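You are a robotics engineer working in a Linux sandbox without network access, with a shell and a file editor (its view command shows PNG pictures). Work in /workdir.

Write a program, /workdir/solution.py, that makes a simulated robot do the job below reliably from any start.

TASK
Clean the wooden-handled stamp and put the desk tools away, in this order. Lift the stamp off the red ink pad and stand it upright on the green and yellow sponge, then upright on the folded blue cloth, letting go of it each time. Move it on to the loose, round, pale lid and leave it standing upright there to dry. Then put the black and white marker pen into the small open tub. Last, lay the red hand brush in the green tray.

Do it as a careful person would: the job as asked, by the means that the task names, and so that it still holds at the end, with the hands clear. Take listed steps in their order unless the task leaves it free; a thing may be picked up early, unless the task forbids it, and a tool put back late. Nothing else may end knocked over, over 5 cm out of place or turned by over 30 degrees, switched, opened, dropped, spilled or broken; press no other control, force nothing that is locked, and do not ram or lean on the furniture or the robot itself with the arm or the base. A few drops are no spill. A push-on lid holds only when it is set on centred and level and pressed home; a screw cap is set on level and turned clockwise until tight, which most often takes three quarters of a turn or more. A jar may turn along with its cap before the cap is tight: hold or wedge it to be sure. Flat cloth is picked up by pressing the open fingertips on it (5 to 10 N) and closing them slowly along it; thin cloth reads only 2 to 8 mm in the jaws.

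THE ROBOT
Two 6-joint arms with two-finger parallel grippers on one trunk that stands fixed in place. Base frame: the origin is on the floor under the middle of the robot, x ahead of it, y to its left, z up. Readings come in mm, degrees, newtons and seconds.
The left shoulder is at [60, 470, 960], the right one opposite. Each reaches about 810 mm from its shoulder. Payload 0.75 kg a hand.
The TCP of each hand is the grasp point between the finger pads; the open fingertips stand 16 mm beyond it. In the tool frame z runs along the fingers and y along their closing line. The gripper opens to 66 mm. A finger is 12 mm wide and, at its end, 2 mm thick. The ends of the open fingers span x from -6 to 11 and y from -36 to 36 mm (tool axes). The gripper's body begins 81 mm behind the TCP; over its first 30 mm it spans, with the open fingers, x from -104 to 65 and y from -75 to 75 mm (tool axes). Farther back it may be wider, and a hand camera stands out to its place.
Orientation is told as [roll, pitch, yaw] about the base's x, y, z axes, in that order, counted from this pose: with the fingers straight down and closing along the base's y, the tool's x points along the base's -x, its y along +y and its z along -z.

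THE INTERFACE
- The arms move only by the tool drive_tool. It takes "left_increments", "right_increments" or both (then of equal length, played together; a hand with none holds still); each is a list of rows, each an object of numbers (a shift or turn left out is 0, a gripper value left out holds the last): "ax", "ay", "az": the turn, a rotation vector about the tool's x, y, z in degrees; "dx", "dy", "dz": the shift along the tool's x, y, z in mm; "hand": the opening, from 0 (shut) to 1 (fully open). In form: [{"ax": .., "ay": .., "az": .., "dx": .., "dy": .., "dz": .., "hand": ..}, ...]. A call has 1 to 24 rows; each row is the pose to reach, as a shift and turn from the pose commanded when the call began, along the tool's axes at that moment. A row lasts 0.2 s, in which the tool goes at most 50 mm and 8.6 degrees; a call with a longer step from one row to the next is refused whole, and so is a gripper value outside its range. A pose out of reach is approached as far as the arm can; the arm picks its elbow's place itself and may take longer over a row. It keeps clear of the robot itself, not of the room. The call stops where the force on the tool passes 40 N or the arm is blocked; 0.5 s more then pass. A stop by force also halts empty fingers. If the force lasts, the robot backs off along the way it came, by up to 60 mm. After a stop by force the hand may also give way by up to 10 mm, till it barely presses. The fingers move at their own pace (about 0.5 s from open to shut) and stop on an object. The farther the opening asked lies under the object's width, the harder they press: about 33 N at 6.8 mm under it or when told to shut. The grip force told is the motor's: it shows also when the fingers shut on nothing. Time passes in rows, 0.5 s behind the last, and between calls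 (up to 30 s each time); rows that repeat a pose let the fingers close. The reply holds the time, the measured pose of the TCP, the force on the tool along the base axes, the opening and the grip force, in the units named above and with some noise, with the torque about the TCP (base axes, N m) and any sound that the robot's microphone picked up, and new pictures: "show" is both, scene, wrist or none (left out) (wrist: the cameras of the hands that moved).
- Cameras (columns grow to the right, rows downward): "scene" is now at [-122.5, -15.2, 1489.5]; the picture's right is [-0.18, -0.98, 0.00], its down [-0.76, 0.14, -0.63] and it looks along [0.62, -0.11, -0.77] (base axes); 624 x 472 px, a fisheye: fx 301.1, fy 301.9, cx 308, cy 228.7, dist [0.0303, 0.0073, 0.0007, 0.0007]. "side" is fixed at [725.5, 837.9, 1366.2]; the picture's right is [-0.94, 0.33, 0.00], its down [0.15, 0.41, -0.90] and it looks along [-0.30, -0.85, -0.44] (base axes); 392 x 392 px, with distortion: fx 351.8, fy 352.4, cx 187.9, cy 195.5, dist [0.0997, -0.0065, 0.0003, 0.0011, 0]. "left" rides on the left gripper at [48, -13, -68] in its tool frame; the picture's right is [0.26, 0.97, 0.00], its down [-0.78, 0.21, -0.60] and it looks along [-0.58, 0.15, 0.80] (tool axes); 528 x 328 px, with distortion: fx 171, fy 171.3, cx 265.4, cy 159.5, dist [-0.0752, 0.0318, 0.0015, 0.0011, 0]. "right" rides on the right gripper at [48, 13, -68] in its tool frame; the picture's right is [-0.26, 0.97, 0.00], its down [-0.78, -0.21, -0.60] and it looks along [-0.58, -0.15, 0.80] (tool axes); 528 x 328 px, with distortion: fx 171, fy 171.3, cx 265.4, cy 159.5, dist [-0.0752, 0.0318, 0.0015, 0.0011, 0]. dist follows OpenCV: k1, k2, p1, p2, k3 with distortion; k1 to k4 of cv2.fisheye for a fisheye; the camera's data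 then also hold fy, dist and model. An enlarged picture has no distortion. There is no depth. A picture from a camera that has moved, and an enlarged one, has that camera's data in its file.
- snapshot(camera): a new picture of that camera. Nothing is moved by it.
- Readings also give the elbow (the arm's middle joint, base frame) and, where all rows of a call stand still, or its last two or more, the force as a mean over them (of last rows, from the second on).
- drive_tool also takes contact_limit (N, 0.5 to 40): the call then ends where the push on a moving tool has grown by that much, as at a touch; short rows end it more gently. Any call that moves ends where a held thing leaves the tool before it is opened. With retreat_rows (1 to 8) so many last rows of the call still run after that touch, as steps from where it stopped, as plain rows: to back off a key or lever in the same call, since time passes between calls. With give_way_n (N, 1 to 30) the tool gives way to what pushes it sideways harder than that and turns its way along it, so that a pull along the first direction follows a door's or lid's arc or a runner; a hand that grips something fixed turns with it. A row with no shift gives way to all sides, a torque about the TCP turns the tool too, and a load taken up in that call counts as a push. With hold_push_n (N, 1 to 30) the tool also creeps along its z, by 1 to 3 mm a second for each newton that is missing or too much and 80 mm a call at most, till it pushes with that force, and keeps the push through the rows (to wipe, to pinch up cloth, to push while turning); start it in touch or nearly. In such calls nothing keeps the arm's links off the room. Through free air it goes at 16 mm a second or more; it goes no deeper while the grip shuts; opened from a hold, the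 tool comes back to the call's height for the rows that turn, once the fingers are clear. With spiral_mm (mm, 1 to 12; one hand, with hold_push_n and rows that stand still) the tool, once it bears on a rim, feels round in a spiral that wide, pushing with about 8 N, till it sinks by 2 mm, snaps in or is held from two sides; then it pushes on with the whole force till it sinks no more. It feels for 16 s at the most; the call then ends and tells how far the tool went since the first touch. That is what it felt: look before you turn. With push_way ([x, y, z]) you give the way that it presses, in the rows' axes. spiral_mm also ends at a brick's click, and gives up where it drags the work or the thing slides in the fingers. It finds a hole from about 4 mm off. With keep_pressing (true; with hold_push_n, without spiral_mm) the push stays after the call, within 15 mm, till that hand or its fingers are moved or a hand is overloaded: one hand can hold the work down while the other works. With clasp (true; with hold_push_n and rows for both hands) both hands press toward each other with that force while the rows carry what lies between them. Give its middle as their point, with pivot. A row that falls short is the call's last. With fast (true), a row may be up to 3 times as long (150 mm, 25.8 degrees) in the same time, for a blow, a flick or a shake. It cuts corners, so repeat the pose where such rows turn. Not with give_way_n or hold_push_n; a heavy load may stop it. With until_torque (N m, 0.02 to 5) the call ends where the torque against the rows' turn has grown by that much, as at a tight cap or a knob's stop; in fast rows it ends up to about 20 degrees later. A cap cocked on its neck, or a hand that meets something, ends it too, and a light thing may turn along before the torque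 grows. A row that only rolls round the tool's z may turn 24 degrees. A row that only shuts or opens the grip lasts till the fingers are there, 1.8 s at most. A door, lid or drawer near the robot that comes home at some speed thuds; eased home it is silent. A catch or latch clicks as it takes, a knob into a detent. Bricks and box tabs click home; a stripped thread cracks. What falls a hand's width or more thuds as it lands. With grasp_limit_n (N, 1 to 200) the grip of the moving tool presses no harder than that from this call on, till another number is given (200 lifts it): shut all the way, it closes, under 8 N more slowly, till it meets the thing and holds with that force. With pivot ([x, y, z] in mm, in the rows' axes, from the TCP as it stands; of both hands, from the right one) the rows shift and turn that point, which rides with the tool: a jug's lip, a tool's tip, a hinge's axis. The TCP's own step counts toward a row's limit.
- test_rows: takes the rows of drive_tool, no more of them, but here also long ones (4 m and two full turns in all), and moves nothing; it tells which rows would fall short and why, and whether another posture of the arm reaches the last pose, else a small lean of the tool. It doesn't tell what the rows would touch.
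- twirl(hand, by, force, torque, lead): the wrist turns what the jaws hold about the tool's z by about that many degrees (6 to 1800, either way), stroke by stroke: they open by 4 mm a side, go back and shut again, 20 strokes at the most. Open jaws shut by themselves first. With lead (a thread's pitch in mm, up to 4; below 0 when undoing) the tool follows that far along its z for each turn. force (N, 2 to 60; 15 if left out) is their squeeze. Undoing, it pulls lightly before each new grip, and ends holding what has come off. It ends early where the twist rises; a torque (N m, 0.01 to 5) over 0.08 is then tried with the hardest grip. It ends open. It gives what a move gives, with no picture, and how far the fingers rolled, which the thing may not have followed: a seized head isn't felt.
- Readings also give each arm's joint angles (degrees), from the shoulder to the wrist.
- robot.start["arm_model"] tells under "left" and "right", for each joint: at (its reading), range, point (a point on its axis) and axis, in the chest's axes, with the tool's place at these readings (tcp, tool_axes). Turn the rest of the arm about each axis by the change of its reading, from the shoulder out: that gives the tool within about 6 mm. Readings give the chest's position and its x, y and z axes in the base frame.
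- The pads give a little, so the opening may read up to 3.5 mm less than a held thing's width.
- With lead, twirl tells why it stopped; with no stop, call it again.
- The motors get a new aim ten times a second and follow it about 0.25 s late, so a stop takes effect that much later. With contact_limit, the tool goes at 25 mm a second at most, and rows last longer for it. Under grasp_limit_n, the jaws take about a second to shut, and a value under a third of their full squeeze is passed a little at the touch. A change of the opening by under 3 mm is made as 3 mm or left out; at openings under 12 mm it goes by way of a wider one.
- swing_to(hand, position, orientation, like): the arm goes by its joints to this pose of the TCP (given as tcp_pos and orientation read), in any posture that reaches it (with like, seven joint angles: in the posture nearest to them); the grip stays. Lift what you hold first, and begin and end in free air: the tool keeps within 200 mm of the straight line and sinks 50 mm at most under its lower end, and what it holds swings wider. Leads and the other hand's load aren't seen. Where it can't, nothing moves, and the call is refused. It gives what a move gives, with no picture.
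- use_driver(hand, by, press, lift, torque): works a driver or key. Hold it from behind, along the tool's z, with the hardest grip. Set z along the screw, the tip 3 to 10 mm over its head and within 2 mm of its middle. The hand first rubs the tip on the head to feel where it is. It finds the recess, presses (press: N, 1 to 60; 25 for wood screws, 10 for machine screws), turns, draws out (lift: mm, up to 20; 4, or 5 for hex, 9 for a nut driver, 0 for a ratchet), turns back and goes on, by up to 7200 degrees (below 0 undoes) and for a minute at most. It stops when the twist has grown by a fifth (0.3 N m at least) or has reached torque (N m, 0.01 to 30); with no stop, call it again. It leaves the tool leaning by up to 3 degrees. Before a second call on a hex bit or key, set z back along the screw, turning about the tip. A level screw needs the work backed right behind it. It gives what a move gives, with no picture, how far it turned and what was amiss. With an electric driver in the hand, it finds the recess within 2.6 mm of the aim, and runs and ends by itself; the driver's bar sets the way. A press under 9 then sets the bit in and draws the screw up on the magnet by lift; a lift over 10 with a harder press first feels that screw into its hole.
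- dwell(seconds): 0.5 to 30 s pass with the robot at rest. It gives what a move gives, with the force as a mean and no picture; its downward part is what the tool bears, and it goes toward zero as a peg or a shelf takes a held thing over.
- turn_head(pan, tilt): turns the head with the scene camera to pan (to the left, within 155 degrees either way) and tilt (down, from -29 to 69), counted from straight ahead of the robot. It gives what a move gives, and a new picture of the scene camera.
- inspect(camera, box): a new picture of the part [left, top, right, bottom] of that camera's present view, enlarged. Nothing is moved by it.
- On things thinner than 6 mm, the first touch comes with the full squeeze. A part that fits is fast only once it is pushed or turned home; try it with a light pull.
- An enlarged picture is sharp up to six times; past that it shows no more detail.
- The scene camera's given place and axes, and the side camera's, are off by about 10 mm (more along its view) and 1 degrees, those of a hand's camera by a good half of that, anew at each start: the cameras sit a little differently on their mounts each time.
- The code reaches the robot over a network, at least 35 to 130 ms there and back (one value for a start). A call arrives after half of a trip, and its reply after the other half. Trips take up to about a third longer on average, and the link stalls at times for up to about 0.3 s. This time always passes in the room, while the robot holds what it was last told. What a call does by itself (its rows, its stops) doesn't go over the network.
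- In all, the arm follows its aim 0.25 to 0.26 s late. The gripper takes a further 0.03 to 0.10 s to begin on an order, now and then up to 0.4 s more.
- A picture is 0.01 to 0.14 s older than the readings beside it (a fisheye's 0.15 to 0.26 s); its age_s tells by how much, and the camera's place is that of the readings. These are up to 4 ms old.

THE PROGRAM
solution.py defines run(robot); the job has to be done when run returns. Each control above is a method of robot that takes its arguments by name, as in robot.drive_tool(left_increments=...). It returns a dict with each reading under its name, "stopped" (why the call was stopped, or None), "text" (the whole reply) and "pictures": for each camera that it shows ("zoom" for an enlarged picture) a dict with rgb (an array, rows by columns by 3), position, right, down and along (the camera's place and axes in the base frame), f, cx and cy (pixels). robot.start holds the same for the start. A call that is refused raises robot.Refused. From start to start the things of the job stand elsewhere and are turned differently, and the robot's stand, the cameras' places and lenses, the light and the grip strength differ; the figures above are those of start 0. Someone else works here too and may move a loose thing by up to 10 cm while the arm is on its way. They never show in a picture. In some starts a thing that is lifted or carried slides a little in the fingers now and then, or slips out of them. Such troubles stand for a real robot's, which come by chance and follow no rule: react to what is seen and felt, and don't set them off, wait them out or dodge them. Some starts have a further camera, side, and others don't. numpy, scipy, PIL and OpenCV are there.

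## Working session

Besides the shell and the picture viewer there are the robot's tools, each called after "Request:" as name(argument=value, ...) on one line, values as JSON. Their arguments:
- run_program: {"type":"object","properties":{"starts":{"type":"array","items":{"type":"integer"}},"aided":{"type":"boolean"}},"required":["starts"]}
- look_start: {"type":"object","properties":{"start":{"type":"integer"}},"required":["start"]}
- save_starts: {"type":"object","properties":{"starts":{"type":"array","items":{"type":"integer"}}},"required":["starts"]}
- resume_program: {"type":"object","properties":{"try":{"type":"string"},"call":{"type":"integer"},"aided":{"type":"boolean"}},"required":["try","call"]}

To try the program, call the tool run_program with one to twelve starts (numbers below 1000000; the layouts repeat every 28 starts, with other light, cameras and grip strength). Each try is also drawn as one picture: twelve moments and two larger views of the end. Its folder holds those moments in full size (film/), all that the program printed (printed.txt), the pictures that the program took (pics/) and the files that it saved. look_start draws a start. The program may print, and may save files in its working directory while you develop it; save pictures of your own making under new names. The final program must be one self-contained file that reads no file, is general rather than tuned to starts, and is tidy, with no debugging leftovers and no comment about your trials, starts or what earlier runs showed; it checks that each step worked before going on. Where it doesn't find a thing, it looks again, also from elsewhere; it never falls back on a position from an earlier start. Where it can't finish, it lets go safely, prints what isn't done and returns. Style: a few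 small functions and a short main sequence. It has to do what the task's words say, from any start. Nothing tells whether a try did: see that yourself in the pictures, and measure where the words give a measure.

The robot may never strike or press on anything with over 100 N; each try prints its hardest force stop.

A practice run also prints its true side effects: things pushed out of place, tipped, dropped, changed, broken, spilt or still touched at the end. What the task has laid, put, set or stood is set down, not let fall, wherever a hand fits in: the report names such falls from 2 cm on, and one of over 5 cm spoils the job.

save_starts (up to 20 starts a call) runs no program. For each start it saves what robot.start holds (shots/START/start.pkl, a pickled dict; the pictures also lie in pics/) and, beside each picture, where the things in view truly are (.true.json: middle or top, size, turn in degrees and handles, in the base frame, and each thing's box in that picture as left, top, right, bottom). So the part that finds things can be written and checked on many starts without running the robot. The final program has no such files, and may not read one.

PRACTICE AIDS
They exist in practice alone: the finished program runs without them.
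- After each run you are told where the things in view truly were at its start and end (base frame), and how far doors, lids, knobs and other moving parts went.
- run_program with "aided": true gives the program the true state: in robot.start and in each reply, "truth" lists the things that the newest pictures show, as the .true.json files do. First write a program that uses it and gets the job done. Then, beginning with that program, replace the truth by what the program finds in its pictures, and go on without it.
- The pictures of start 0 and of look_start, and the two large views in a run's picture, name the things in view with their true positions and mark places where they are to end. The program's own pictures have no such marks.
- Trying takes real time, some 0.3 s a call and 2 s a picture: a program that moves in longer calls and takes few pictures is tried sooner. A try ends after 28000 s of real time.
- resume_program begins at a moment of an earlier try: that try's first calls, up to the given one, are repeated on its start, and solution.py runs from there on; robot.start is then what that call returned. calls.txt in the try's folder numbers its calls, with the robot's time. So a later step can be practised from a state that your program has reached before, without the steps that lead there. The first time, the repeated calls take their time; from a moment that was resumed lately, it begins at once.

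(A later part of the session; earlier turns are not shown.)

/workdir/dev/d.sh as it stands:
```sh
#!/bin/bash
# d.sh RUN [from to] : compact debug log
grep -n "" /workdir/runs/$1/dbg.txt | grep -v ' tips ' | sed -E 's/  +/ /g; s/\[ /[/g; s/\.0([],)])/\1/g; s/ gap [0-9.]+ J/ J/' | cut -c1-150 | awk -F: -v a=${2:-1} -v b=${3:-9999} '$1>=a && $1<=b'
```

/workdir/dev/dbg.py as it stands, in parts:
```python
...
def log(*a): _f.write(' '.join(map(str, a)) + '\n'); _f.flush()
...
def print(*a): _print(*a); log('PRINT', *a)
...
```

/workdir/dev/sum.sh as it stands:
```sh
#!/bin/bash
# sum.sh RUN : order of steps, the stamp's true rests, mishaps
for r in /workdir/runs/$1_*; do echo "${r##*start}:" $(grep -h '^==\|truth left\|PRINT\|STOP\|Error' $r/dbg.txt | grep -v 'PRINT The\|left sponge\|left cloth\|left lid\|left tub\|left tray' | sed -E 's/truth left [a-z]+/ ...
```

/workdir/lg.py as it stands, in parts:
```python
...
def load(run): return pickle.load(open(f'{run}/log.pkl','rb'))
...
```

Request:
run_program(starts=[49,50,51,52,53,54,55,57,69,70], aided=true)

```text
start 49: the program ran to its end; ended at 321 s after 198 calls; force stops 0; side effects: none; picture: runs/019_start49/film.png
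truly, at the start (base frame, mm): rubber stamp middle [274.0, 67.0, 913.0], turned -90.0 degrees; sponge middle [528.0, 109.0, 876.0]; folded cleaning cloth middle [547.0, -76.0, 870.0], turned -86.0 degrees; lid middle [290.0, -93.0, 865.0], turned -90.0 degrees; marker pen middle [291.0, -234.0, 869.0], turned -18.0 degrees; tub top [417.0, -237.0, 864.0], turned -98.0 degrees; hand brush middle [244.0, -495.0, 899.0], turned -93.0 degrees; display tray top [445.0, -587.0, 864.0], turned -106.0 degrees; small bowl cover tub middle [417.0, -237.0, 894.0], turned -98.0 degrees; display tray middle [445.0, -587.0, 880.0], turned -106.0 degrees; delivery note middle [420.0, 267.0, 860.0], turned -90.0 degrees; kitchen scale middle [555.0, 442.0, 869.0], turned 0.0 degrees; empty label core middle [530.0, 247.0, 891.0], turned -90.0 degrees
truly, at the end (base frame, mm): rubber stamp middle [292.0, -89.0, 908.0], turned -58.0 degrees; sponge middle [528.0, 109.0, 876.0]; folded cleaning cloth middle [547.0, -75.0, 870.0], turned -86.0 degrees; lid middle [291.0, -92.0, 865.0], turned -90.0 degrees; marker pen middle [291.0, -234.0, 869.0], turned -18.0 degrees; tub top [417.0, -237.0, 864.0], turned -98.0 degrees; hand brush middle [244.0, -495.0, 899.0], turned -93.0 degrees; display tray top [445.0, -587.0, 864.0], turned -106.0 degrees; kitchen scale middle [555.0, 442.0, 869.0], turned 0.0 degrees; delivery note middle [420.0, 267.0, 860.0], turned -90.0 degrees
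truly, parts that move: kitchen scale tare button slides from 0 (shut) to 2 (open) mm: -0 at the start, -0 to -0 on the way, -0 at the end; top bench drawer slides from 0 (shut) to 400 (open) mm: 0 at the start, 0 to 0 on the way, 0 at the end; front carton flap turns from 0 (shut) to 150 (open) degrees: 128 at the start, 128 to 128 on the way, 128 at the end; clear key slides from 0 (shut) to 4 (open) mm: -0 at the start, -0 to -0 on the way, -0 at the end; left carton flap turns from 0 (shut) to 150 (open) degrees: 108 at the start, 108 to 108 on the way, 108 at the end; print key slides from 0 (shut) to 4 (open) mm: -0 at the start, -0 to -0 on the way, -0 at the end; station power switch turns from -12 (shut) to 12 (open) degrees: 12 at the start, 12 to 12 on the way, 12 at the end; right carton flap turns from 0 (shut) to 150 (open) degrees: 112 at the start, 112 to 112 on the way, 112 at the end
The stamp is on the sponge.
The stamp is on the cloth.
The stamp is on the lid.
pen to tub: the pen is not where it was
pen to tub: the pen is not where it was
pen to tub: the pen is not where it was
pen to tub: the pen is not where it was
pen to tub: the pen is not where it was
pen to tub: the pen is not where it was
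Not done: pen to tub, brush to tray

start 50: the program ran to its end; ended at 219 s after 164 calls; force stops 0; side effects: none; picture: runs/019_start50/film.png
truly, at the start (base frame, mm): rubber stamp middle [274.0, 71.0, 913.0], turned -90.0 degrees; sponge middle [519.0, 164.0, 876.0]; folded cleaning cloth middle [568.0, -60.0, 870.0], turned -96.0 degrees; lid middle [290.0, -89.0, 865.0], turned -90.0 degrees; marker pen middle [252.0, -326.0, 869.0], turned 112.0 degrees; tub top [445.0, -254.0, 864.0], turned 84.0 degrees; hand brush middle [315.0, -644.0, 899.0], turned 90.0 degrees; display tray top [450.0, -489.0, 864.0], turned -90.0 degrees; small bowl cover tub middle [445.0, -254.0, 894.0], turned 84.0 degrees; delivery note middle [420.0, 271.0, 860.0], turned -90.0 degrees; kitchen scale middle [555.0, 446.0, 869.0], turned 0.0 degrees; display tray middle [450.0, -489.0, 880.0], turned -90.0 degrees; empty label core middle [530.0, 251.0, 891.0], turned -90.0 degrees; kitchen scale tare button middle [610.0, 360.0, 879.0], slid to -0.0 (shut 0.0, open 2.0)
truly, at the end (base frame, mm): rubber stamp middle [292.0, -86.0, 908.0], turned -56.0 degrees; sponge middle [519.0, 164.0, 876.0]; folded cleaning cloth middle [568.0, -61.0, 870.0], turned -96.0 degrees; lid middle [291.0, -88.0, 865.0], turned -90.0 degrees; marker pen middle [460.0, -239.0, 918.0], turned 54.0 degrees; tub top [447.0, -251.0, 864.0], turned 83.0 degrees; hand brush middle [456.0, -507.0, 903.0], turned 94.0 degrees; display tray top [450.0, -489.0, 864.0], turned -90.0 degrees; kitchen scale middle [555.0, 446.0, 869.0], turned 0.0 degrees; delivery note middle [420.0, 271.0, 860.0], turned -90.0 degrees
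truly, parts that move: kitchen scale tare button slides from 0 (shut) to 2 (open) mm: -0 at the start, -0 to -0 on the way, -0 at the end; top bench drawer slides from 0 (shut) to 400 (open) mm: 0 at the start, 0 to 0 on the way, 0 at the end; front carton flap turns from 0 (shut) to 150 (open) degrees: 128 at the start, 128 to 128 on the way, 128 at the end; clear key slides from 0 (shut) to 4 (open) mm: -0 at the start, -0 to -0 on the way, -0 at the end; print key slides from 0 (shut) to 4 (open) mm: -0 at the start, -0 to -0 on the way, -0 at the end; station power switch turns from -12 (shut) to 12 (open) degrees: 12 at the start, 12 to 12 on the way, 12 at the end; left carton flap turns from 0 (shut) to 150 (open) degrees: 108 at the start, 108 to 108 on the way, 108 at the end; right carton flap turns from 0 (shut) to 150 (open) degrees: 112 at the start, 112 to 112 on the way, 112 at the end
The stamp is on the sponge.
The stamp is on the cloth.
The stamp is on the lid.
The pen is in the tub.
The brush is in the tray.
Done.

start 51: the program ran to its end; ended at 233 s after 183 calls; force stops 1, the hardest at 50 N; side effects: none; picture: runs/019_start51/film.png
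truly, at the start (base frame, mm): rubber stamp middle [274.0, 88.0, 913.0], turned -90.0 degrees; sponge middle [471.0, 89.0, 876.0]; folded cleaning cloth middle [572.0, -104.0, 870.0], turned 42.0 degrees; lid middle [290.0, -72.0, 865.0], turned -90.0 degrees; marker pen middle [267.0, -226.0, 869.0], turned -18.0 degrees; tub top [470.0, -294.0, 864.0], turned -156.0 degrees; hand brush middle [309.0, -431.0, 899.0], turned -84.0 degrees; display tray top [471.0, -561.0, 864.0], turned -100.0 degrees; small bowl cover tub middle [470.0, -294.0, 894.0], turned -156.0 degrees; kitchen scale middle [555.0, 463.0, 869.0], turned 0.0 degrees; delivery note middle [420.0, 288.0, 860.0], turned -90.0 degrees; display tray middle [471.0, -561.0, 880.0], turned -100.0 degrees; empty label core middle [530.0, 268.0, 891.0], turned -90.0 degrees; kitchen scale tare button middle [610.0, 377.0, 879.0], slid to -0.0 (shut 0.0, open 2.0); print key middle [693.0, 312.0, 901.0], slid to -0.0 (shut 0.0, open 4.0); clear key middle [693.0, 254.0, 901.0], slid to -0.0 (shut 0.0, open 4.0)
truly, at the end (base frame, mm): rubber stamp middle [290.0, -69.0, 908.0], turned -67.0 degrees; sponge middle [469.0, 87.0, 876.0]; folded cleaning cloth middle [573.0, -105.0, 870.0], turned 42.0 degrees; lid middle [290.0, -70.0, 865.0], turned -90.0 degrees; marker pen middle [471.0, -288.0, 918.0], turned -150.0 degrees; tub top [455.0, -294.0, 864.0], turned -153.0 degrees; hand brush middle [483.0, -557.0, 903.0], turned -101.0 degrees; display tray top [471.0, -561.0, 864.0], turned -100.0 degrees; kitchen scale middle [555.0, 463.0, 869.0], turned 0.0 degrees; delivery note middle [420.0, 288.0, 860.0], turned -90.0 degrees
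truly, parts that move: kitchen scale tare button slides from 0 (shut) to 2 (open) mm: -0 at the start, -0 to -0 on the way, -0 at the end; print key slides from 0 (shut) to 4 (open) mm: -0 at the start, -0 to -0 on the way, -0 at the end; clear key slides from 0 (shut) to 4 (open) mm: -0 at the start, -0 to -0 on the way, -0 at the end; top bench drawer slides from 0 (shut) to 400 (open) mm: 0 at the start, 0 to 0 on the way, 0 at the end; front carton flap turns from 0 (shut) to 150 (open) degrees: 128 at the start, 128 to 128 on the way, 128 at the end; left carton flap turns from 0 (shut) to 150 (open) degrees: 108 at the start, 108 to 108 on the way, 108 at the end; station power switch turns from -12 (shut) to 12 (open) degrees: 12 at the start, 12 to 12 on the way, 12 at the end; right carton flap turns from 0 (shut) to 150 (open) degrees: 112 at the start, 112 to 112 on the way, 112 at the end
The stamp is on the sponge.
The stamp is on the cloth.
The stamp is on the lid.
The pen is in the tub.
The brush is in the tray.
Done.

start 52: the program ran to its end; ended at 247 s after 178 calls; force stops 0; side effects: none; picture: runs/019_start52/film.png
truly, at the start (base frame, mm): rubber stamp middle [274.0, 28.0, 913.0], turned -90.0 degrees; sponge middle [559.0, 115.0, 876.0]; folded cleaning cloth middle [545.0, -70.0, 870.0], turned -175.0 degrees; lid middle [290.0, -132.0, 865.0], turned -90.0 degrees; marker pen middle [250.0, -314.0, 869.0], turned -86.0 degrees; tub top [518.0, -287.0, 864.0], turned -1.0 degrees; hand brush middle [300.0, -546.0, 899.0], turned 87.0 degrees; display tray top [504.0, -529.0, 864.0], turned 96.0 degrees; kitchen scale middle [555.0, 403.0, 869.0], turned 0.0 degrees; small bowl cover tub middle [518.0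, -287.0, 894.0], turned -1.0 degrees; display tray middle [504.0, -529.0, 880.0], turned 96.0 degrees; delivery note middle [420.0, 228.0, 860.0], turned -90.0 degrees; kitchen scale tare button middle [610.0, 317.0, 879.0], slid to -0.0 (shut 0.0, open 2.0); empty label core middle [530.0, 208.0, 891.0], turned -90.0 degrees; print key middle [693.0, 362.0, 901.0], slid to -0.0 (shut 0.0, open 4.0); clear key middle [693.0, 304.0, 901.0], slid to -0.0 (shut 0.0, open 4.0)
truly, at the end (base frame, mm): rubber stamp middle [293.0, -132.0, 908.0], turned -57.0 degrees; sponge middle [558.0, 115.0, 876.0]; folded cleaning cloth middle [546.0, -71.0, 870.0], turned -174.0 degrees; lid middle [291.0, -130.0, 865.0], turned -90.0 degrees; marker pen middle [530.0, -270.0, 918.0], turned -129.0 degrees; tub top [520.0, -284.0, 864.0], turned -1.0 degrees; hand brush middle [508.0, -541.0, 903.0], turned 97.0 degrees; display tray top [504.0, -529.0, 864.0], turned 96.0 degrees; kitchen scale middle [555.0, 403.0, 869.0], turned 0.0 degrees
truly, parts that move: kitchen scale tare button slides from 0 (shut) to 2 (open) mm: -0 at the start, -0 to -0 on the way, -0 at the end; print key slides from 0 (shut) to 4 (open) mm: -0 at the start, -0 to -0 on the way, -0 at the end; clear key slides from 0 (shut) to 4 (open) mm: -0 at the start, -0 to -0 on the way, -0 at the end; top bench drawer slides from 0 (shut) to 400 (open) mm: 0 at the start, 0 to 0 on the way, 0 at the end; front carton flap turns from 0 (shut) to 150 (open) degrees: 128 at the start, 128 to 128 on the way, 128 at the end; left carton flap turns from 0 (shut) to 150 (open) degrees: 108 at the start, 108 to 108 on the way, 108 at the end; right carton flap turns from 0 (shut) to 150 (open) degrees: 112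 at the start, 112 to 112 on the way, 112 at the end; right cupboard door turns from 0 (shut) to 105 (open) degrees: 0 at the start, 0 to 0 on the way, 0 at the end
The stamp is on the sponge.
The stamp is on the cloth.
The stamp is on the lid.
The pen is in the tub.
The brush is in the tray.
Done.

start 53: the program ran to its end; ended at 248 s after 177 calls; force stops 0; side effects: none; picture: runs/019_start53/film.png
truly, at the start (base frame, mm): rubber stamp middle [274.0, 99.0, 913.0], turned -90.0 degrees; sponge middle [520.0, 173.0, 876.0]; folded cleaning cloth middle [506.0, -34.0, 870.0], turned -10.0 degrees; lid middle [290.0, -61.0, 865.0], turned -90.0 degrees; marker pen middle [285.0, -137.0, 869.0], turned 176.0 degrees; tub top [400.0, -221.0, 864.0], turned -90.0 degrees; hand brush middle [285.0, -492.0, 899.0], turned -105.0 degrees; display tray top [482.0, -452.0, 864.0], turned -98.0 degrees; small bowl cover tub middle [400.0, -221.0, 894.0], turned -90.0 degrees; kitchen scale middle [555.0, 474.0, 869.0], turned 0.0 degrees; delivery note middle [420.0, 299.0, 860.0], turned -90.0 degrees; empty label core middle [530.0, 279.0, 891.0], turned -90.0 degrees; display tray middle [482.0, -452.0, 880.0], turned -98.0 degrees; print key middle [693.0, 312.0, 901.0], slid to -0.0 (shut 0.0, open 4.0); clear key middle [693.0, 254.0, 901.0], slid to -0.0 (shut 0.0, open 4.0); label printer lid middle [804.0, 414.0, 974.0], turned to -0.0 degrees (shut 0.0, open 95.0)
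truly, at the end (base frame, mm): rubber stamp middle [293.0, -62.0, 908.0], turned -66.0 degrees; sponge middle [520.0, 174.0, 876.0]; folded cleaning cloth middle [506.0, -36.0, 870.0], turned -10.0 degrees; lid middle [290.0, -61.0, 865.0], turned -90.0 degrees; marker pen middle [411.0, -204.0, 918.0], turned 60.0 degrees; tub top [401.0, -218.0, 864.0], turned -90.0 degrees; hand brush middle [487.0, -436.0, 903.0], turned -99.0 degrees; display tray top [482.0, -452.0, 864.0], turned -98.0 degrees; kitchen scale middle [555.0, 474.0, 869.0], turned 0.0 degrees; delivery note middle [420.0, 299.0, 860.0], turned -90.0 degrees; empty label core middle [530.0, 279.0, 891.0], turned -90.0 degrees
truly, parts that move: print key slides from 0 (shut) to 4 (open) mm: -0 at the start, -0 to -0 on the way, -0 at the end; clear key slides from 0 (shut) to 4 (open) mm: -0 at the start, -0 to -0 on the way, -0 at the end; label printer lid turns from 0 (shut) to 95 (open) degrees: -0 at the start, -0 to -0 on the way, -0 at the end; kitchen scale tare button slides from 0 (shut) to 2 (open) mm: -0 at the start, -0 to -0 on the way, -0 at the end; front carton flap turns from 0 (shut) to 150 (open) degrees: 128 at the start, 128 to 128 on the way, 128 at the end; top bench drawer slides from 0 (shut) to 400 (open) mm: 0 at the start, 0 to 0 on the way, 0 at the end; station power switch turns from -12 (shut) to 12 (open) degrees: 12 at the start, 12 to 12 on the way, 12 at the end; left carton flap turns from 0 (shut) to 150 (open) degrees: 108 at the start, 108 to 108 on the way, 108 at the end
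The stamp is on the sponge.
The stamp is on the cloth.
The stamp is on the lid.
The pen is in the tub.
The brush is in the tray.
Done.

start 54: the program ran to its end; ended at 233 s after 179 calls; force stops 0; side effects: none; picture: runs/019_start54/film.png
truly, at the start (base frame, mm): rubber stamp middle [274.0, 193.0, 913.0], turned -90.0 degrees; sponge middle [451.0, 262.0, 876.0]; folded cleaning cloth middle [517.0, 55.0, 870.0], turned -99.0 degrees; lid middle [290.0, 33.0, 865.0], turned -90.0 degrees; marker pen middle [250.0, -65.0, 869.0], turned 161.0 degrees; tub top [456.0, -122.0, 864.0], turned 72.0 degrees; hand brush middle [267.0, -320.0, 899.0], turned -89.0 degrees; display tray top [446.0, -392.0, 864.0], turned -105.0 degrees; ink pad middle [310.0, 193.0, 868.0], turned -90.0 degrees; small bowl cover tub middle [456.0, -122.0, 894.0], turned 72.0 degrees; display tray middle [446.0, -392.0, 880.0], turned -105.0 degrees; front carton flap middle [694.0, 55.0, 1007.0], turned to 128.0 degrees (shut 0.0, open 150.0); delivery note middle [420.0, 393.0, 860.0], turned -90.0 degrees
truly, at the end (base frame, mm): rubber stamp middle [295.0, 30.0, 908.0], turned -101.0 degrees; sponge middle [451.0, 262.0, 876.0]; folded cleaning cloth middle [518.0, 55.0, 870.0], turned -99.0 degrees; lid middle [291.0, 32.0, 865.0], turned -90.0 degrees; marker pen middle [468.0, -102.0, 918.0], turned 66.0 degrees; tub top [458.0, -116.0, 864.0], turned 72.0 degrees; hand brush middle [459.0, -384.0, 903.0], turned -103.0 degrees; display tray top [446.0, -392.0, 864.0], turned -105.0 degrees; delivery note middle [420.0, 393.0, 860.0], turned -90.0 degrees; kitchen scale middle [555.0, 568.0, 869.0], turned 0.0 degrees; empty label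 core middle [530.0, 373.0, 891.0], turned -90.0 degrees
truly, parts that move: front carton flap turns from 0 (shut) to 150 (open) degrees: 128 at the start, 128 to 128 on the way, 128 at the end; kitchen scale tare button slides from 0 (shut) to 2 (open) mm: -0 at the start, -0 to -0 on the way, -0 at the end; top bench drawer slides from 0 (shut) to 400 (open) mm: 0 at the start, 0 to 0 on the way, 0 at the end; clear key slides from 0 (shut) to 4 (open) mm: -0 at the start, -0 to -0 on the way, -0 at the end; print key slides from 0 (shut) to 4 (open) mm: -0 at the start, -0 to -0 on the way, -0 at the end; station power switch turns from -12 (shut) to 12 (open) degrees: 12 at the start, 12 to 12 on the way, 12 at the end; left carton flap turns from 0 (shut) to 150 (open) degrees: 108 at the start, 108 to 108 on the way, 108 at the end; right carton flap turns from 0 (shut) to 150 (open) degrees: 112 at the start, 112 to 112 on the way, 112 at the end
The stamp is on the sponge.
The stamp is on the cloth.
The stamp is on the lid.
The pen is in the tub.
The brush is in the tray.
Done.

start 55: the program ran to its end; ended at 304 s after 222 calls; force stops 0; side effects: none; picture: runs/019_start55/film.png
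truly, at the start (base frame, mm): rubber stamp middle [274.0, 179.0, 913.0], turned -90.0 degrees; sponge middle [571.0, 244.0, 876.0]; folded cleaning cloth middle [583.0, 16.0, 870.0], turned 82.0 degrees; lid middle [290.0, 19.0, 865.0], turned -90.0 degrees; marker pen middle [267.0, -108.0, 869.0], turned -72.0 degrees; tub top [373.0, -138.0, 864.0], turned 120.0 degrees; hand brush middle [236.0, -414.0, 899.0], turned 102.0 degrees; display tray top [462.0, -445.0, 864.0], turned 74.0 degrees; small bowl cover tub middle [373.0, -138.0, 894.0], turned 120.0 degrees; ink pad middle [310.0, 179.0, 868.0], turned -90.0 degrees; display tray middle [462.0, -445.0, 880.0], turned 74.0 degrees; front carton flap middle [694.0, 105.0, 1007.0], turned to 128.0 degrees (shut 0.0, open 150.0); delivery note middle [420.0, 379.0, 860.0], turned -90.0 degrees
truly, at the end (base frame, mm): rubber stamp middle [291.0, 18.0, 908.0], turned -101.0 degrees; sponge middle [571.0, 244.0, 876.0]; folded cleaning cloth middle [582.0, 14.0, 870.0], turned 82.0 degrees; lid middle [291.0, 17.0, 865.0], turned -90.0 degrees; marker pen middle [387.0, -121.0, 918.0], turned -132.0 degrees; tub top [376.0, -133.0, 864.0], turned 120.0 degrees; hand brush middle [464.0, -459.0, 903.0], turned 69.0 degrees; display tray top [462.0, -445.0, 864.0], turned 74.0 degrees; delivery note middle [420.0, 379.0, 860.0], turned -90.0 degrees; kitchen scale middle [555.0, 554.0, 869.0], turned 0.0 degrees; empty label core middle [530.0, 359.0, 891.0], turned -90.0 degrees
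truly, parts that move: front carton flap turns from 0 (shut) to 150 (open) degrees: 128 at the start, 128 to 128 on the way, 128 at the end; kitchen scale tare button slides from 0 (shut) to 2 (open) mm: -0 at the start, -0 to -0 on the way, -0 at the end; top bench drawer slides from 0 (shut) to 400 (open) mm: 0 at the start, 0 to 0 on the way, 0 at the end; left carton flap turns from 0 (shut) to 150 (open) degrees: 108 at the start, 108 to 108 on the way, 108 at the end; clear key slides from 0 (shut) to 4 (open) mm: -0 at the start, -0 to -0 on the way, -0 at the end; station power switch turns from -12 (shut) to 12 (open) degrees: 12 at the start, 12 to 12 on the way, 12 at the end; print key slides from 0 (shut) to 4 (open) mm: -0 at the start, -0 to -0 on the way, -0 at the end; right carton flap turns from 0 (shut) to 150 (open) degrees: 112 at the start, 112 to 112 on the way, 112 at the end
The stamp is on the sponge.
The stamp is on the cloth.
stamp to lid: the arm did not get to its goal
The stamp is on the lid.
The pen is in the tub.
The brush is in the tray.
Done.

start 57: the program ran to its end; ended at 241 s after 186 calls; force stops 0; side effects: none; picture: runs/019_start57/film.png
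truly, at the start (base frame, mm): rubber stamp middle [274.0, 118.0, 913.0], turned -90.0 degrees; sponge middle [552.0, 193.0, 876.0]; folded cleaning cloth middle [460.0, -12.0, 870.0], turned 0.0 degrees; lid middle [290.0, -42.0, 865.0], turned -90.0 degrees; marker pen middle [242.0, -170.0, 869.0], turned 127.0 degrees; tub top [381.0, -198.0, 864.0], turned -67.0 degrees; hand brush middle [279.0, -454.0, 899.0], turned 82.0 degrees; display tray top [458.0, -469.0, 864.0], turned 103.0 degrees; small bowl cover tub middle [381.0, -198.0, 894.0], turned -67.0 degrees; kitchen scale middle [555.0, 493.0, 869.0], turned 0.0 degrees; delivery note middle [420.0, 318.0, 860.0], turned -90.0 degrees; empty label core middle [530.0, 298.0, 891.0], turned -90.0 degrees; kitchen scale tare button middle [610.0, 407.0, 879.0], slid to -0.0 (shut 0.0, open 2.0); display tray middle [458.0, -469.0, 880.0], turned 103.0 degrees; print key middle [693.0, 412.0, 901.0], slid to -0.0 (shut 0.0, open 4.0); clear key middle [693.0, 354.0, 901.0], slid to -0.0 (shut 0.0, open 4.0)
truly, at the end (base frame, mm): rubber stamp middle [296.0, -39.0, 908.0], turned -72.0 degrees; sponge middle [552.0, 193.0, 876.0]; folded cleaning cloth middle [460.0, -15.0, 870.0], turned 0.0 degrees; lid middle [291.0, -40.0, 865.0], turned -90.0 degrees; marker pen middle [391.0, -180.0, 918.0], turned 69.0 degrees; tub top [382.0, -195.0, 864.0], turned -68.0 degrees; hand brush middle [472.0, -488.0, 903.0], turned 103.0 degrees; display tray top [458.0, -469.0, 864.0], turned 103.0 degrees; kitchen scale middle [555.0, 493.0, 869.0], turned 0.0 degrees; delivery note middle [420.0, 318.0, 860.0], turned -90.0 degrees; empty label core middle [530.0, 298.0, 891.0], turned -90.0 degrees; kitchen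 scale tare button middle [610.0, 407.0, 879.0], slid to -0.0 (shut 0.0, open 2.0)
truly, parts that move: kitchen scale tare button slides from 0 (shut) to 2 (open) mm: -0 at the start, -0 to -0 on the way, -0 at the end; print key slides from 0 (shut) to 4 (open) mm: -0 at the start, -0 to -0 on the way, -0 at the end; clear key slides from 0 (shut) to 4 (open) mm: -0 at the start, -0 to -0 on the way, -0 at the end; top bench drawer slides from 0 (shut) to 400 (open) mm: 0 at the start, 0 to 0 on the way, 0 at the end; front carton flap turns from 0 (shut) to 150 (open) degrees: 128 at the start, 128 to 128 on the way, 128 at the end; left carton flap turns from 0 (shut) to 150 (open) degrees: 108 at the start, 108 to 108 on the way, 108 at the end; station power switch turns from -12 (shut) to 12 (open) degrees: 12 at the start, 12 to 12 on the way, 12 at the end; right carton flap turns from 0 (shut) to 150 (open) degrees: 112 at the start, 112 to 112 on the way, 112 at the end
The stamp is on the sponge.
The stamp is on the cloth.
The stamp is on the lid.
The pen is in the tub.
The brush is in the tray.
Done.

start 69: the program ran to its end; ended at 237 s after 183 calls; force stops 0; side effects: none; picture: runs/019_start69/film.png
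truly, at the start (base frame, mm): rubber stamp middle [274.0, 18.0, 913.0], turned -90.0 degrees; sponge middle [456.0, 88.0, 876.0]; folded cleaning cloth middle [518.0, -79.0, 870.0], turned -90.0 degrees; lid middle [290.0, -142.0, 865.0], turned -90.0 degrees; marker pen middle [239.0, -289.0, 869.0], turned 51.0 degrees; tub top [491.0, -252.0, 864.0], turned 139.0 degrees; hand brush middle [260.0, -550.0, 899.0], turned 73.0 degrees; display tray top [437.0, -531.0, 864.0], turned 95.0 degrees; kitchen scale middle [555.0, 393.0, 869.0], turned 0.0 degrees; small bowl cover tub middle [491.0, -252.0, 894.0], turned 139.0 degrees; display tray middle [437.0, -531.0, 880.0], turned 95.0 degrees; delivery note middle [420.0, 218.0, 860.0], turned -90.0 degrees; empty label core middle [530.0, 198.0, 891.0], turned -90.0 degrees; print key middle [693.0, 362.0, 901.0], slid to -0.0 (shut 0.0, open 4.0); clear key middle [693.0, 304.0, 901.0], slid to -0.0 (shut 0.0, open 4.0); station power switch middle [733.0, 331.0, 901.0], turned to 12.0 degrees (shut -12.0, open 12.0)
truly, at the end (base frame, mm): rubber stamp middle [292.0, -140.0, 908.0], turned -69.0 degrees; sponge middle [454.0, 86.0, 876.0]; folded cleaning cloth middle [518.0, -78.0, 870.0], turned -90.0 degrees; lid middle [291.0, -141.0, 865.0], turned -90.0 degrees; marker pen middle [498.0, -230.0, 918.0], turned 62.0 degrees; tub top [493.0, -247.0, 864.0], turned 138.0 degrees; hand brush middle [441.0, -546.0, 903.0], turned 97.0 degrees; display tray top [437.0, -531.0, 864.0], turned 95.0 degrees; kitchen scale middle [555.0, 393.0, 869.0], turned 0.0 degrees
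truly, parts that move: print key slides from 0 (shut) to 4 (open) mm: -0 at the start, -0 to -0 on the way, -0 at the end; clear key slides from 0 (shut) to 4 (open) mm: -0 at the start, -0 to -0 on the way, -0 at the end; station power switch turns from -12 (shut) to 12 (open) degrees: 12 at the start, 12 to 12 on the way, 12 at the end; top bench drawer slides from 0 (shut) to 400 (open) mm: 0 at the start, 0 to 0 on the way, 0 at the end; front carton flap turns from 0 (shut) to 150 (open) degrees: 128 at the start, 128 to 128 on the way, 128 at the end; left carton flap turns from 0 (shut) to 150 (open) degrees: 108 at the start, 108 to 108 on the way, 108 at the end; kitchen scale tare button slides from 0 (shut) to 2 (open) mm: -0 at the start, -0 to -0 on the way, -0 at the end; right carton flap turns from 0 (shut) to 150 (open) degrees: 112 at the start, 112 to 112 on the way, 112 at the end
The stamp is on the sponge.
The stamp is on the cloth.
The stamp is on the lid.
The pen is in the tub.
The brush is in the tray.
Done.

start 70: the program ran to its end; ended at 255 s after 208 calls; force stops 0; side effects: none; picture: runs/019_start70/film.png
truly, at the start (base frame, mm): rubber stamp middle [274.0, 84.0, 913.0], turned -90.0 degrees; sponge middle [547.0, 128.0, 876.0]; folded cleaning cloth middle [460.0, -46.0, 870.0], turned 0.0 degrees; lid middle [290.0, -76.0, 865.0], turned -90.0 degrees; marker pen middle [224.0, -227.0, 869.0], turned 87.0 degrees; tub top [415.0, -211.0, 864.0], turned -97.0 degrees; hand brush middle [255.0, -545.0, 899.0], turned 89.0 degrees; display tray top [443.0, -504.0, 864.0], turned 75.0 degrees; small bowl cover tub middle [415.0, -211.0, 894.0], turned -97.0 degrees; display tray middle [443.0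, -504.0, 880.0], turned 75.0 degrees; delivery note middle [420.0, 284.0, 860.0], turned -90.0 degrees; kitchen scale middle [555.0, 459.0, 869.0], turned 0.0 degrees; empty label core middle [530.0, 264.0, 891.0], turned -90.0 degrees; kitchen scale tare button middle [610.0, 373.0, 879.0], slid to -0.0 (shut 0.0, open 2.0)
truly, at the end (base frame, mm): rubber stamp middle [291.0, -74.0, 908.0], turned -73.0 degrees; sponge middle [547.0, 127.0, 876.0]; folded cleaning cloth middle [460.0, -46.0, 870.0], turned 0.0 degrees; lid middle [291.0, -74.0, 865.0], turned -90.0 degrees; marker pen middle [426.0, -194.0, 918.0], turned 52.0 degrees; tub top [417.0, -208.0, 864.0], turned -97.0 degrees; hand brush middle [435.0, -519.0, 903.0], turned 71.0 degrees; display tray top [443.0, -504.0, 864.0], turned 75.0 degrees; kitchen scale middle [555.0, 459.0, 869.0], turned 0.0 degrees; delivery note middle [420.0, 284.0, 860.0], turned -90.0 degrees
truly, parts that move: kitchen scale tare button slides from 0 (shut) to 2 (open) mm: -0 at the start, -0 to -0 on the way, -0 at the end; top bench drawer slides from 0 (shut) to 400 (open) mm: 0 at the start, 0 to 0 on the way, 0 at the end; front carton flap turns from 0 (shut) to 150 (open) degrees: 128 at the start, 128 to 128 on the way, 128 at the end; clear key slides from 0 (shut) to 4 (open) mm: -0 at the start, -0 to -0 on the way, -0 at the end; left carton flap turns from 0 (shut) to 150 (open) degrees: 108 at the start, 108 to 108 on the way, 108 at the end; print key slides from 0 (shut) to 4 (open) mm: -0 at the start, -0 to -0 on the way, -0 at the end; station power switch turns from -12 (shut) to 12 (open) degrees: 12 at the start, 12 to 12 on the way, 12 at the end; left cupboard door turns from 0 (shut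) to 105 (open) degrees: 0 at the start, 0 to 0 on the way, 0 at the end
The stamp is on the sponge.
The stamp is on the cloth.
The stamp is on the lid.
The pen is in the tub.
The brush is in the tray.
Done.
```

```bash
cd /workdir && dev/sum.sh 019; dev/d.sh 019_start49 | grep 'fit#.*pen' | head -12; python3 dev/fits.py 019_start49 "hand:pen" 3 330 2>&1 | tail -1; cat dev/fits.py
```

```text
49: sponge L; [522 106 931] -66 0;cloth L; [531 -65 919] -76 0;lid R; [292 -89 908] -58 0;tub R;PRINT pen to tub: the pen is not where it was;tub R;PRINT pen to tub: the pen is not where it was;tub R;PRINT pen to tub: the pen is not where it was;tub R;PRINT pen to tub: the pen is not where it was;tub R;PRINT pen to tub: the pen is not where it was;tub R;PRINT pen to tub: the pen is not where it was;PRINT Not done: pen to tub brush to tray;
50: sponge L; [520 154 931] -62 0;cloth L; [554 -52 919] -74 0;lid R; [292 -86 908] -56 0;tub R; [460 -239 918] 54 47;tray R; [456 -507 903] 94 0;PRINT Done.;
51: sponge L; [481 88 931] -73 0;cloth R; [574 -101 919] -90 0;lid R; [290 -69 908] -67 0;tub R; [471 -288 918] -150 47;tray R; [483 -557 903] -101 0;PRINT Done.;
52: sponge L; [552 99 931] -61 1;cloth L; [537 -72 919] -72 0;lid R; [293 -132 908] -57 0;tub R; [530 -270 918] -129 47;tray R; [508 -541 903] 97 0;PRINT Done.;
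53: sponge L; [517 169 931] -66 0;cloth L; [501 -42 919] -82 0;lid R; [293 -62 908] -66 0;tub R; [411 -204 918] 60 53;tray R; [487 -436 903] -99 0;PRINT Done.;
54: sponge L; [453 260 931] -67 0;cloth L; [514 51 919] -81 0;lid L; [295 30 908] -101 0;tub R; [468 -102 918] 66 51;tray R; [459 -384 903] -103 0;PRINT Done.;
55: sponge L; [569 233 931] -64 0;cloth L; [572 16 919] -81 0;lid L;PRINT stamp to lid: the arm did not get to its goal;lid L; [291 18 908] -101 0;tub R; [387 -121 918] -132 48;tray R; [464 -459 903] 69 0;PRINT Done.;
57: sponge L; [560 197 931] -62 0;cloth L; [461 -13 919] -84 0;lid R; [296 -39 908] -72 0;tub R; [391 -180 918] 69 54;tray R; [472 -488 903] 103 0;PRINT Done.;
69: sponge L; [458 80 931] -69 0;cloth R; [517 -79 919] -83 0;lid R; [292 -140 908] -69 0;tub R; [498 -230 918] 62 46;tray R; [441 -546 903] 97 0;PRINT Done.;
70: sponge L; [551 125 931] -68 0;cloth L; [453 -38 919] -86 0;lid R; [291 -74 908] -73 0;tub R; [426 -194 918] 52 47;tray R; [435 -519 903] 71 0;PRINT Done.;
7: fit#7 pen 0.79 ([290, -230, 860], -18) ([291, -234, 869], -18, 0)
161: fit#111 pen 0.52 ([289, -230, 860], -18) ([291, -234, 869], -18, 0)
168: fit#114 hand:pen 0.74 ([290, -225, 844], -17) [0.6 5.1 -16.1] ([291, -234, 869], -18, 0)
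171: fit#116 hand:pen -0.03 ([305, -232, 843], -20) [15.9 -7.4 1.3] ([291, -234, 869], -18, 0)
176: fit#121 pen in tub 0.00 ([412, -243, 860], 132) None
178: fit#124 pen 0.79 ([290, -230, 860], -18) ([291, -234, 869], -18, 0)
185: fit#129 hand:pen 0.73 ([290, -225, 846], -17) [-0.3 4.7 -14. ] ([291, -234, 869], -18, 0)
188: fit#131 hand:pen 0.01 ([304, -229, 844], -16) [15.1 -4.7 1.3] ([291, -234, 869], -18, 0)
194: fit#137 pen in tub 0.00 ([412, -243, 860], 132) None
196: fit#140 pen 0.79 ([290, -230, 860], -18) ([291, -234, 869], -18, 0)
203: fit#145 hand:pen 0.74 ([290, -225, 844], -17) [0.1 4.6 -15.7] ([291, -234, 869], -18, 0)
206: fit#147 hand:pen 0.06 ([305, -230, 845], -16) [16.4 -5.8 4.9] ([291, -234, 869], -18, 0)
# usage: fits.py RUN names(comma, prefix) [cols] [w] [ids] [mask]
from tools import *
import sys,os; os.chdir('/workdir'); load_main(globals())
ims=[];labs=[]
for run_ in sys.argv[1].split(','):
  L,F=load2('runs/'+run_); names=sys.argv[2].split(','); ids=eval(sys.argv[5]) if len(sys.argv)>5 else None
  for name,i,eye,parts,score,pose in F:
    if any(name.startswith(n) for n in names) and (not ids or i in ids):
        v=View(L[i][1]['pictures']['zoom']); v.eye=eye
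        im=overlay(v,[(Shape(parts,[],0,0),None if pose is None else Pose(*pose),(0,255,0))])
        if len(sys.argv)>6: im=np.vstack([im,paint(v)])
        ims.append(im); labs.append(f'{i} {name} {score:.2f}')
mont(ims,'m.png',int(sys.argv[3]),int(sys.argv[4]),labs)
```

```bash
cd /workdir && n=$(grep -n STOP runs/019_start51/dbg.txt | cut -d: -f1); dev/d.sh 019_start51 $((n-26)) $((n+8)); echo; n=$(grep -n 'PRINT stamp to' runs/019_start55/dbg.txt | cut -d: -f1); dev/d.sh 019_start55 $((n-16)) $((n+8))
```

```text
3: m#4 park<park_arms l t=3 [309 535 1157] e [2.7 -1.4 -3.1] [0 0 0] F [11 2 7] J [-15 -16 88 0 108 0]
4: m#5 park<park_arms r t=7 [16 -727 1150] e [0.3 -6.1 -9.8] [2 -1 0] F [0 -6 -1] J [-100 -15 89 1 108 0]
5: fit#6 core 0.95 ([502, 236, 860], 4) None
6: fit#6 stamp 0.76 ([259, 66, 874], 91) ([274, 88, 913], -90, 0)
7: fit#7 pen 0.79 ([258, -241, 860], -18) ([267, -226, 869], -18, 0)
8: fit#8 brush 0.71 ([302, -461, 860], 97) ([309, -431, 899], -84, 0)

120: fit#79 hand:stamp 0.61 ([568, 9, 877], 96) [-15.8 1.5 7. ] ([572, 16, 919], -81, 0)
121: grip 66 gap 66.0
122: m#81 go<pick l t=105 [547 26 949] e [-1.1 3.4 -4.3] [0 1 0] F [-17 12 0] J [42 34 81 6 6 -6]
123: m#82 go<pick l t=106 [547 22 953] e [-0.8 -0.2 -0.6] [0 0 0] F [-13 15 1] J [43 34 81 -2 6 1]
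124: m#83 go<pick l t=107 [559 11 944] e [-0.3 -0.9 0.1] [0 0 0] F [-15 15 0] J [43 37 76 -2 6 2]
125: m#84 go<pick l t=108 [566 4 939] e [-1.2 -0.6 0.4] [0 0 0] F [-17 15 0] J [43 40 72 -1 8 1]
126: grip 0 gap 28.1
127: truth grasped stamp ([571, 14, 920], -81, 1)
128: m#86 rise<pick l t=111 [566 4 994] e [1. 1.2 -30.9] [2 2 0] F [-2 2 -10] J [43 37 66 0 20 0]
129: m#87 rise<pick l t=112 [567 3 1024] e [0.4 -0.7 -0.8] [0 0 0] F [-1 2 -9] J [43 36 61 0 26 0]
130: truth lifted stamp ([569, 13, 1005], -81, 2)
131: m#88 go<line_up l t=115 [280 11 1035] e [1.9 -0.5 9.7] [0 -2 0] F [6 -16 -1] J [65 1 114 -20 4 19]
132: m#89 go<line_up l t=116 [278 12 1031] e [-0.5 0.2 58. ] [-2 -2 0] F [0 -6 4] J [65 1 116 -26 2 25]
133: m#90 go<line_up l t=117 [278 11 1031] e [-0.2 -0. 58.2] [-2 -2 0] F [-2 -2 5] J [65 1 116 -27 1 26]
134: m#91 go<line_up l t=118 [279 11 1028] e [0.1 -0.2 55.7] [-2 -2 -1] F [-3 -3 5] J [65 1 116 -28 1 27]
135: m#92 go<line_up l t=119 [279 12 1026] e [0.4 0.3 53.3] [-2 -2 -1] F [-2 -4 5] J [64 1 116 -28 0 27]
136:PRINT stamp to lid: the arm did not get to its goal
137: m#93 retreat<transfer l t=122 [563 7 1013] e [-2.3 4.2 -12.2] [1 1 0] F [-18 16 -4] J [43 34 67 1 20 0]
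138: m#94 retreat<transfer l t=125 [565 5 983] e [0. 0. 0.] [0 0 0] F [5 -4 6] J [42 36 69 1 15 -1]
139: m#95 retreat<transfer l t=128 [565 5 946] e [0. 0. 0.] [0 0 0] F [4 -4 6] J [42 39 72 2 10 -2]
140: m#96 retreat<transfer l t=131 [567 4 938] e [0. 0. 0.] [0 0 0] F [-2 1 8] J [42 40 73 2 8 -2]
141: m#97 retreat<transfer l t=134 [567 4 938] e [0. 0. 0.] [0 0 0] F [2 -2 8] J [42 40 73 2 7 -2]
142: grip 59.6 gap 59.6
143: m#99 let_go<retreat l t=137 [531 37 970] e [-0.5 -0.8 -24.2] [1 2 0] F [13 -14 -3] J [42 29 84 2 9 -2]
144: grip 66 gap 65.5
```

```bash
cd /workdir && python3 dev/fits.py 019_start49 "hand:pen" 4 330 "[114,116,129,131]" mask; dev/d.sh 019_start49 160 174; grep -n tips runs/019_start49/dbg.txt | sed -n '1,2p;7,12p' | cut -c1-100; grep -n -i "force\|stop" runs/019_start51/calls.txt | head -5 | cut -c1-300; python3 - <<'E'
import pickle
L,F=pickle.load(open('/workdir/runs/019_start51/log.pkl','rb'))
for i,l in enumerate(L):
    if l[1].get('stopped'): print(i,l[0],{k:v for k,v in l[2].items() if 'incr' not in k},l[1]['stopped'])
E
```

```text
160: fit#110 tub 0.33 ([418, -236, 860], 2) ([417, -237, 894], -98, 0)
161: fit#111 pen 0.52 ([289, -230, 860], -18) ([291, -234, 869], -18, 0)
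162: options [(578, 'l', 0), (719, 'l', 1), (11, 'r', 0), (52, 'r', 1)]
163:== pen tub right
164: options [(11, 'r', 0), (52, 'r', 1)]
165: m#112 go<approach r t=150 [304 -236 1092] e [-3.5 -1. 12. ] [2 -1 0] F [-11 -9 -10] J [44 -5 90 0 93 -118]
166: m#113 go<approach r t=151 [308 -235 1009] e [1.4 0.5 4.5] [0 0 0] F [2 2 7] J [43 -3 103 0 79 -119]
168: fit#114 hand:pen 0.74 ([290, -225, 844], -17) [0.6 5.1 -16.1] ([291, -234, 869], -18, 0)
169: m#115 go<approach r t=153 [252 -211 912] e [3.7 0.5 0.2] [0 0 0] F [2 2 7] J [54 0 119 0 60 -110]
171: fit#116 hand:pen -0.03 ([305, -232, 843], -20) [15.9 -7.4 1.3] ([291, -234, 869], -18, 0)
172:PRINT pen to tub: the pen is not where it was
173: m#117 rise<park r t=155 [250 -210 1055] e [-2.2 1.6 -14.8] [-2 1 0] F [0 0 -9] J [54 -6 98 0 90 -109]
174: m#119 park<retreat r t=165 [11 -729 1142] e [-4.4 -7.9 -18.3] [4 -2 0] F [1 -2 -8] J [-102 -14 89 1 108 -1]
1:   fit#1 tips 0.45 ([299, 465, 1149], -180) [-1.4  5.6 -5.2] 
2:   fit#2 tips 0.48 ([322, -397, 1163], -180) [-7.7 -0.4  4.6] 
121:   fit#83 tips 0.49 ([459, -122, 1020], -140) [-6.8 -0.7  2.9] 
125:   fit#86 tips 0.48 ([511, -78, 977], -140) [-7.1 -1.2  2.4] 
167:   fit#114 tips 0.47 ([315, -236, 1012], -18) [-6.3  0.6  3. ] 
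170:   fit#116 tips 0.47 ([258, -213, 915], -16) [-6.3  0.4  3. ] 
184:   fit#129 tips 0.48 ([316, -234, 1009], -18) [-6.4  0.7  3.2] 
187:   fit#131 tips 0.46 ([253, -215, 918], -16) [-6.1  1.   3. ] 
121 drive_tool {} stopped in row 1 (right hand): the force on the tool passed its limit at 50 N (the readings are from after the stop); the commanded pose is now the measured one
```

View /workdir/m.png

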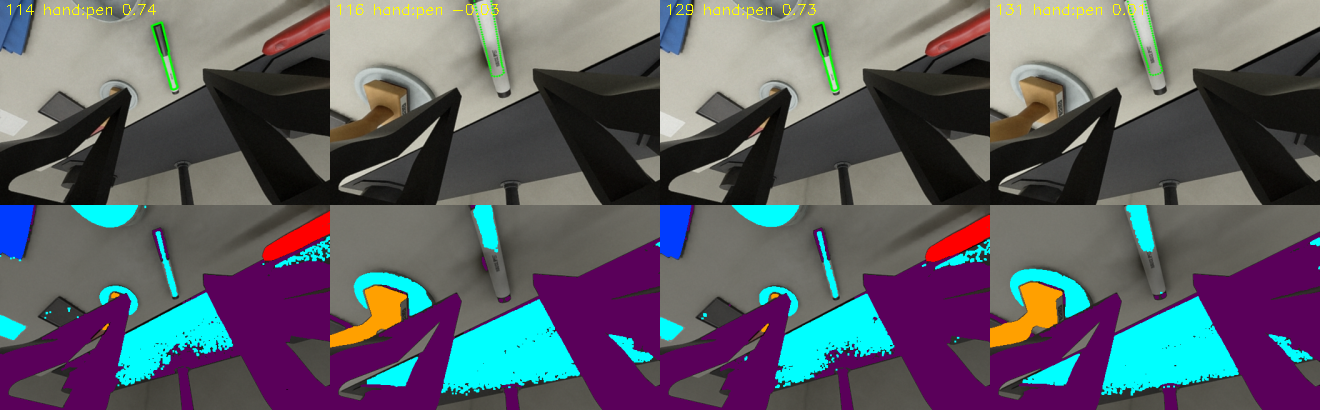

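```bash
cd /workdir && for r in 013_start8 014_start0; do dev/d.sh $r | grep 'fit#[0-9]* \(hand:\(search:\)\?\)\?pen [0-9-]\|PRINT' | head -9; done; n=$(grep -n 'm#121\|m#122' runs/019_start51/dbg.txt | head -1| cut -d: -f1); dev/d.sh 019_start51 $((n-18)) $((n+8)); sed -n 119,124p runs/019_start51/calls.txt | cut -c1-250
```

```text
6: fit#8 pen 0.87 ([385, -118, 860], 93) ([381, -114, 869], 92, 0)
149: fit#100 pen 0.77 ([385, -119, 860], 92) ([381, -114, 869], 92, 0)
158: fit#105 hand:pen 0.87 ([386, -120, 850], 90) [0.9 -1.1 -9.9] ([381, -114, 869], 92, 0)
162: fit#108 hand:pen -0.97 ([371, -135, 855], 82) [-15. -15. 5.] ([454, -180, 869], 89, 0)
163:PRINT pen to tub: the pen is not where it was
169: fit#116 pen 0.89 ([459, -184, 860], 91) ([454, -180, 869], 89, 0)
177: fit#121 hand:pen 0.83 ([457, -185, 849], 87) [-1.5 -1. -10.7] ([454, -180, 869], 89, 0)
181: fit#124 hand:pen 0.97 ([455, -177, 849], 88) [-1.9 8.7 -0. ] ([454, -180, 869], 89, 0)
274:PRINT Done.
6: fit#8 pen 0.81 ([406, 5, 860], -163) ([421, 17, 869], -161, 0)
172: fit#121 pen 0.85 ([406, 5, 860], -163) ([421, 17, 869], -161, 0)
179: fit#124 hand:pen 0.89 ([417, 8, 859], -163) [10.8 3.2 -1.1] ([421, 17, 869], -161, 0)
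182: fit#126 hand:pen -1.00 ([433, 23, 860], -155) [15. 15. 5.] ([457, -42, 870], -152, 53)
183:PRINT pen to tub: the pen is not where it was
189: fit#134 pen 0.88 ([441, -53, 860], -152) ([457, -42, 870], -152, 54)
196: fit#140 hand:pen 0.89 ([451, -39, 856], -151) [9.7 14.2 -3.7] ([457, -42, 870], -152, 54)
199: fit#142 hand:pen 0.97 ([448, -43, 855], -152) [-3.4 -4.5 0.2] ([457, -42, 870], -152, 54)
283:PRINT Done.
160: fit#110 pen 0.78 ([257, -241, 860], -18) ([267, -226, 869], -18, 0)
161: options [(747, 'l', 0), (881, 'l', 1), (10, 'r', 0), (51, 'r', 1)]
162:== pen tub right
163: options [(10, 'r', 0), (51, 'r', 1)]
164: m#111 go<approach r t=142 [279 -248 1086] e [3.9 -0.8 6.3] [1 0 0] F [4 7 -2] J [45 -10 96 1 93 -117]
165: m#112 go<approach r t=143 [275 -248 1014] e [-0.1 -1.1 9.4] [1 -1 0] F [2 0 7] J [46 -10 110 0 79 -116]
167: fit#113 hand:pen 0.77 ([263, -229, 854], -15) [6.2 12.3 -6. ] ([267, -226, 869], -18, 0)
168: m#114 go<approach r t=145 [220 -216 924] e [-0.9 1.3 0.8] [0 0 0] F [1 0 7] J [58 -5 122 0 62 -107]
170: fit#115 hand:pen 0.23 ([278, -230, 851], -14) [14.8 -1. -1.4] ([267, -226, 869], -18, 0)
171: grip 38 gap 37.7
172: m#117 go<pick r t=147 [234 -221 907] e [-1.2 -1.1 0.9] [0 0 0] F [0 2 6] J [55 -2 124 0 59 -111]
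173: m#118 pick<transfer r t=150 [236 -221 890] e [0. 0. 0.] [0 0 0] F [0 1 7] J [55 0 125 0 55 -111]
174: m#119 pick<transfer r t=153 [236 -221 874] e [0. 0. 0.] [0 0 0] F [2 2 14] J [55 2 126 0 52 -111]
175: m#120 pick<transfer r t=156 [236 -221 874] e [0. 0. 0.] [0 0 0] F [0 -1 15] J [55 2 126 0 52 -111]
176: grip 0 gap 16.8
177: truth grasped pen ([265, -233, 869], -18, 3)
178: m#122 rise<pick r t=158 [234 -229 1018] e [0.1 -2.2 -6.9] [-1 1 0] F [-1 2 -9] J [55 -10 109 -1 83 -111]
179: truth lifted pen ([266, -238, 1009], -18, 8)
180: m#123 rise<line_up r t=160 [233 -227 1096] e [-1. 2. -0.3] [0 0 0] F [1 -1 -9] J [55 -10 94 -1 98 -111]
181: m#124 go<line_up r t=165 [490 -269 1107] e [-2.1 -0.6 10.5] [1 0 1] F [-1 0 4] J [12 -6 109 61 37 -74]
182: m#125 go<line_up r t=166 [495 -269 1077] e [2.6 -0.8 0.6] [0 0 0] F [2 -2 5] J [13 -4 112 66 33 -80]
183: fit#126 tub 0.91 ([457, -308, 860], -3) ([470, -294, 894], -156, 0)
184: fit#126 held:pen 0.82 ([504, -280, 1023], -147) [28.4 11.2 0.9] [12. -7. -4.] ([491, -268, 1040], -145, 78)
185: m#127 rise<line_up r t=167 [496 -269 1085] e [1.5 0.1 -14. ] [0 1 0] F [-5 0 -6] J [13 -4 110 61 35 -74]
186: m#128 go<line_up r t=169 [475 -276 1094] e [1.2 -1. -4.9] [0 1 0] F [1 0 -9] J [15 -6 103 35 45 -49]
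119 152.7 s drive_tool
120 155.7 s drive_tool
121 156.5 s drive_tool
122 158.4 s drive_tool
123 159.8 s drive_tool
124 165.1 s drive_tool
```

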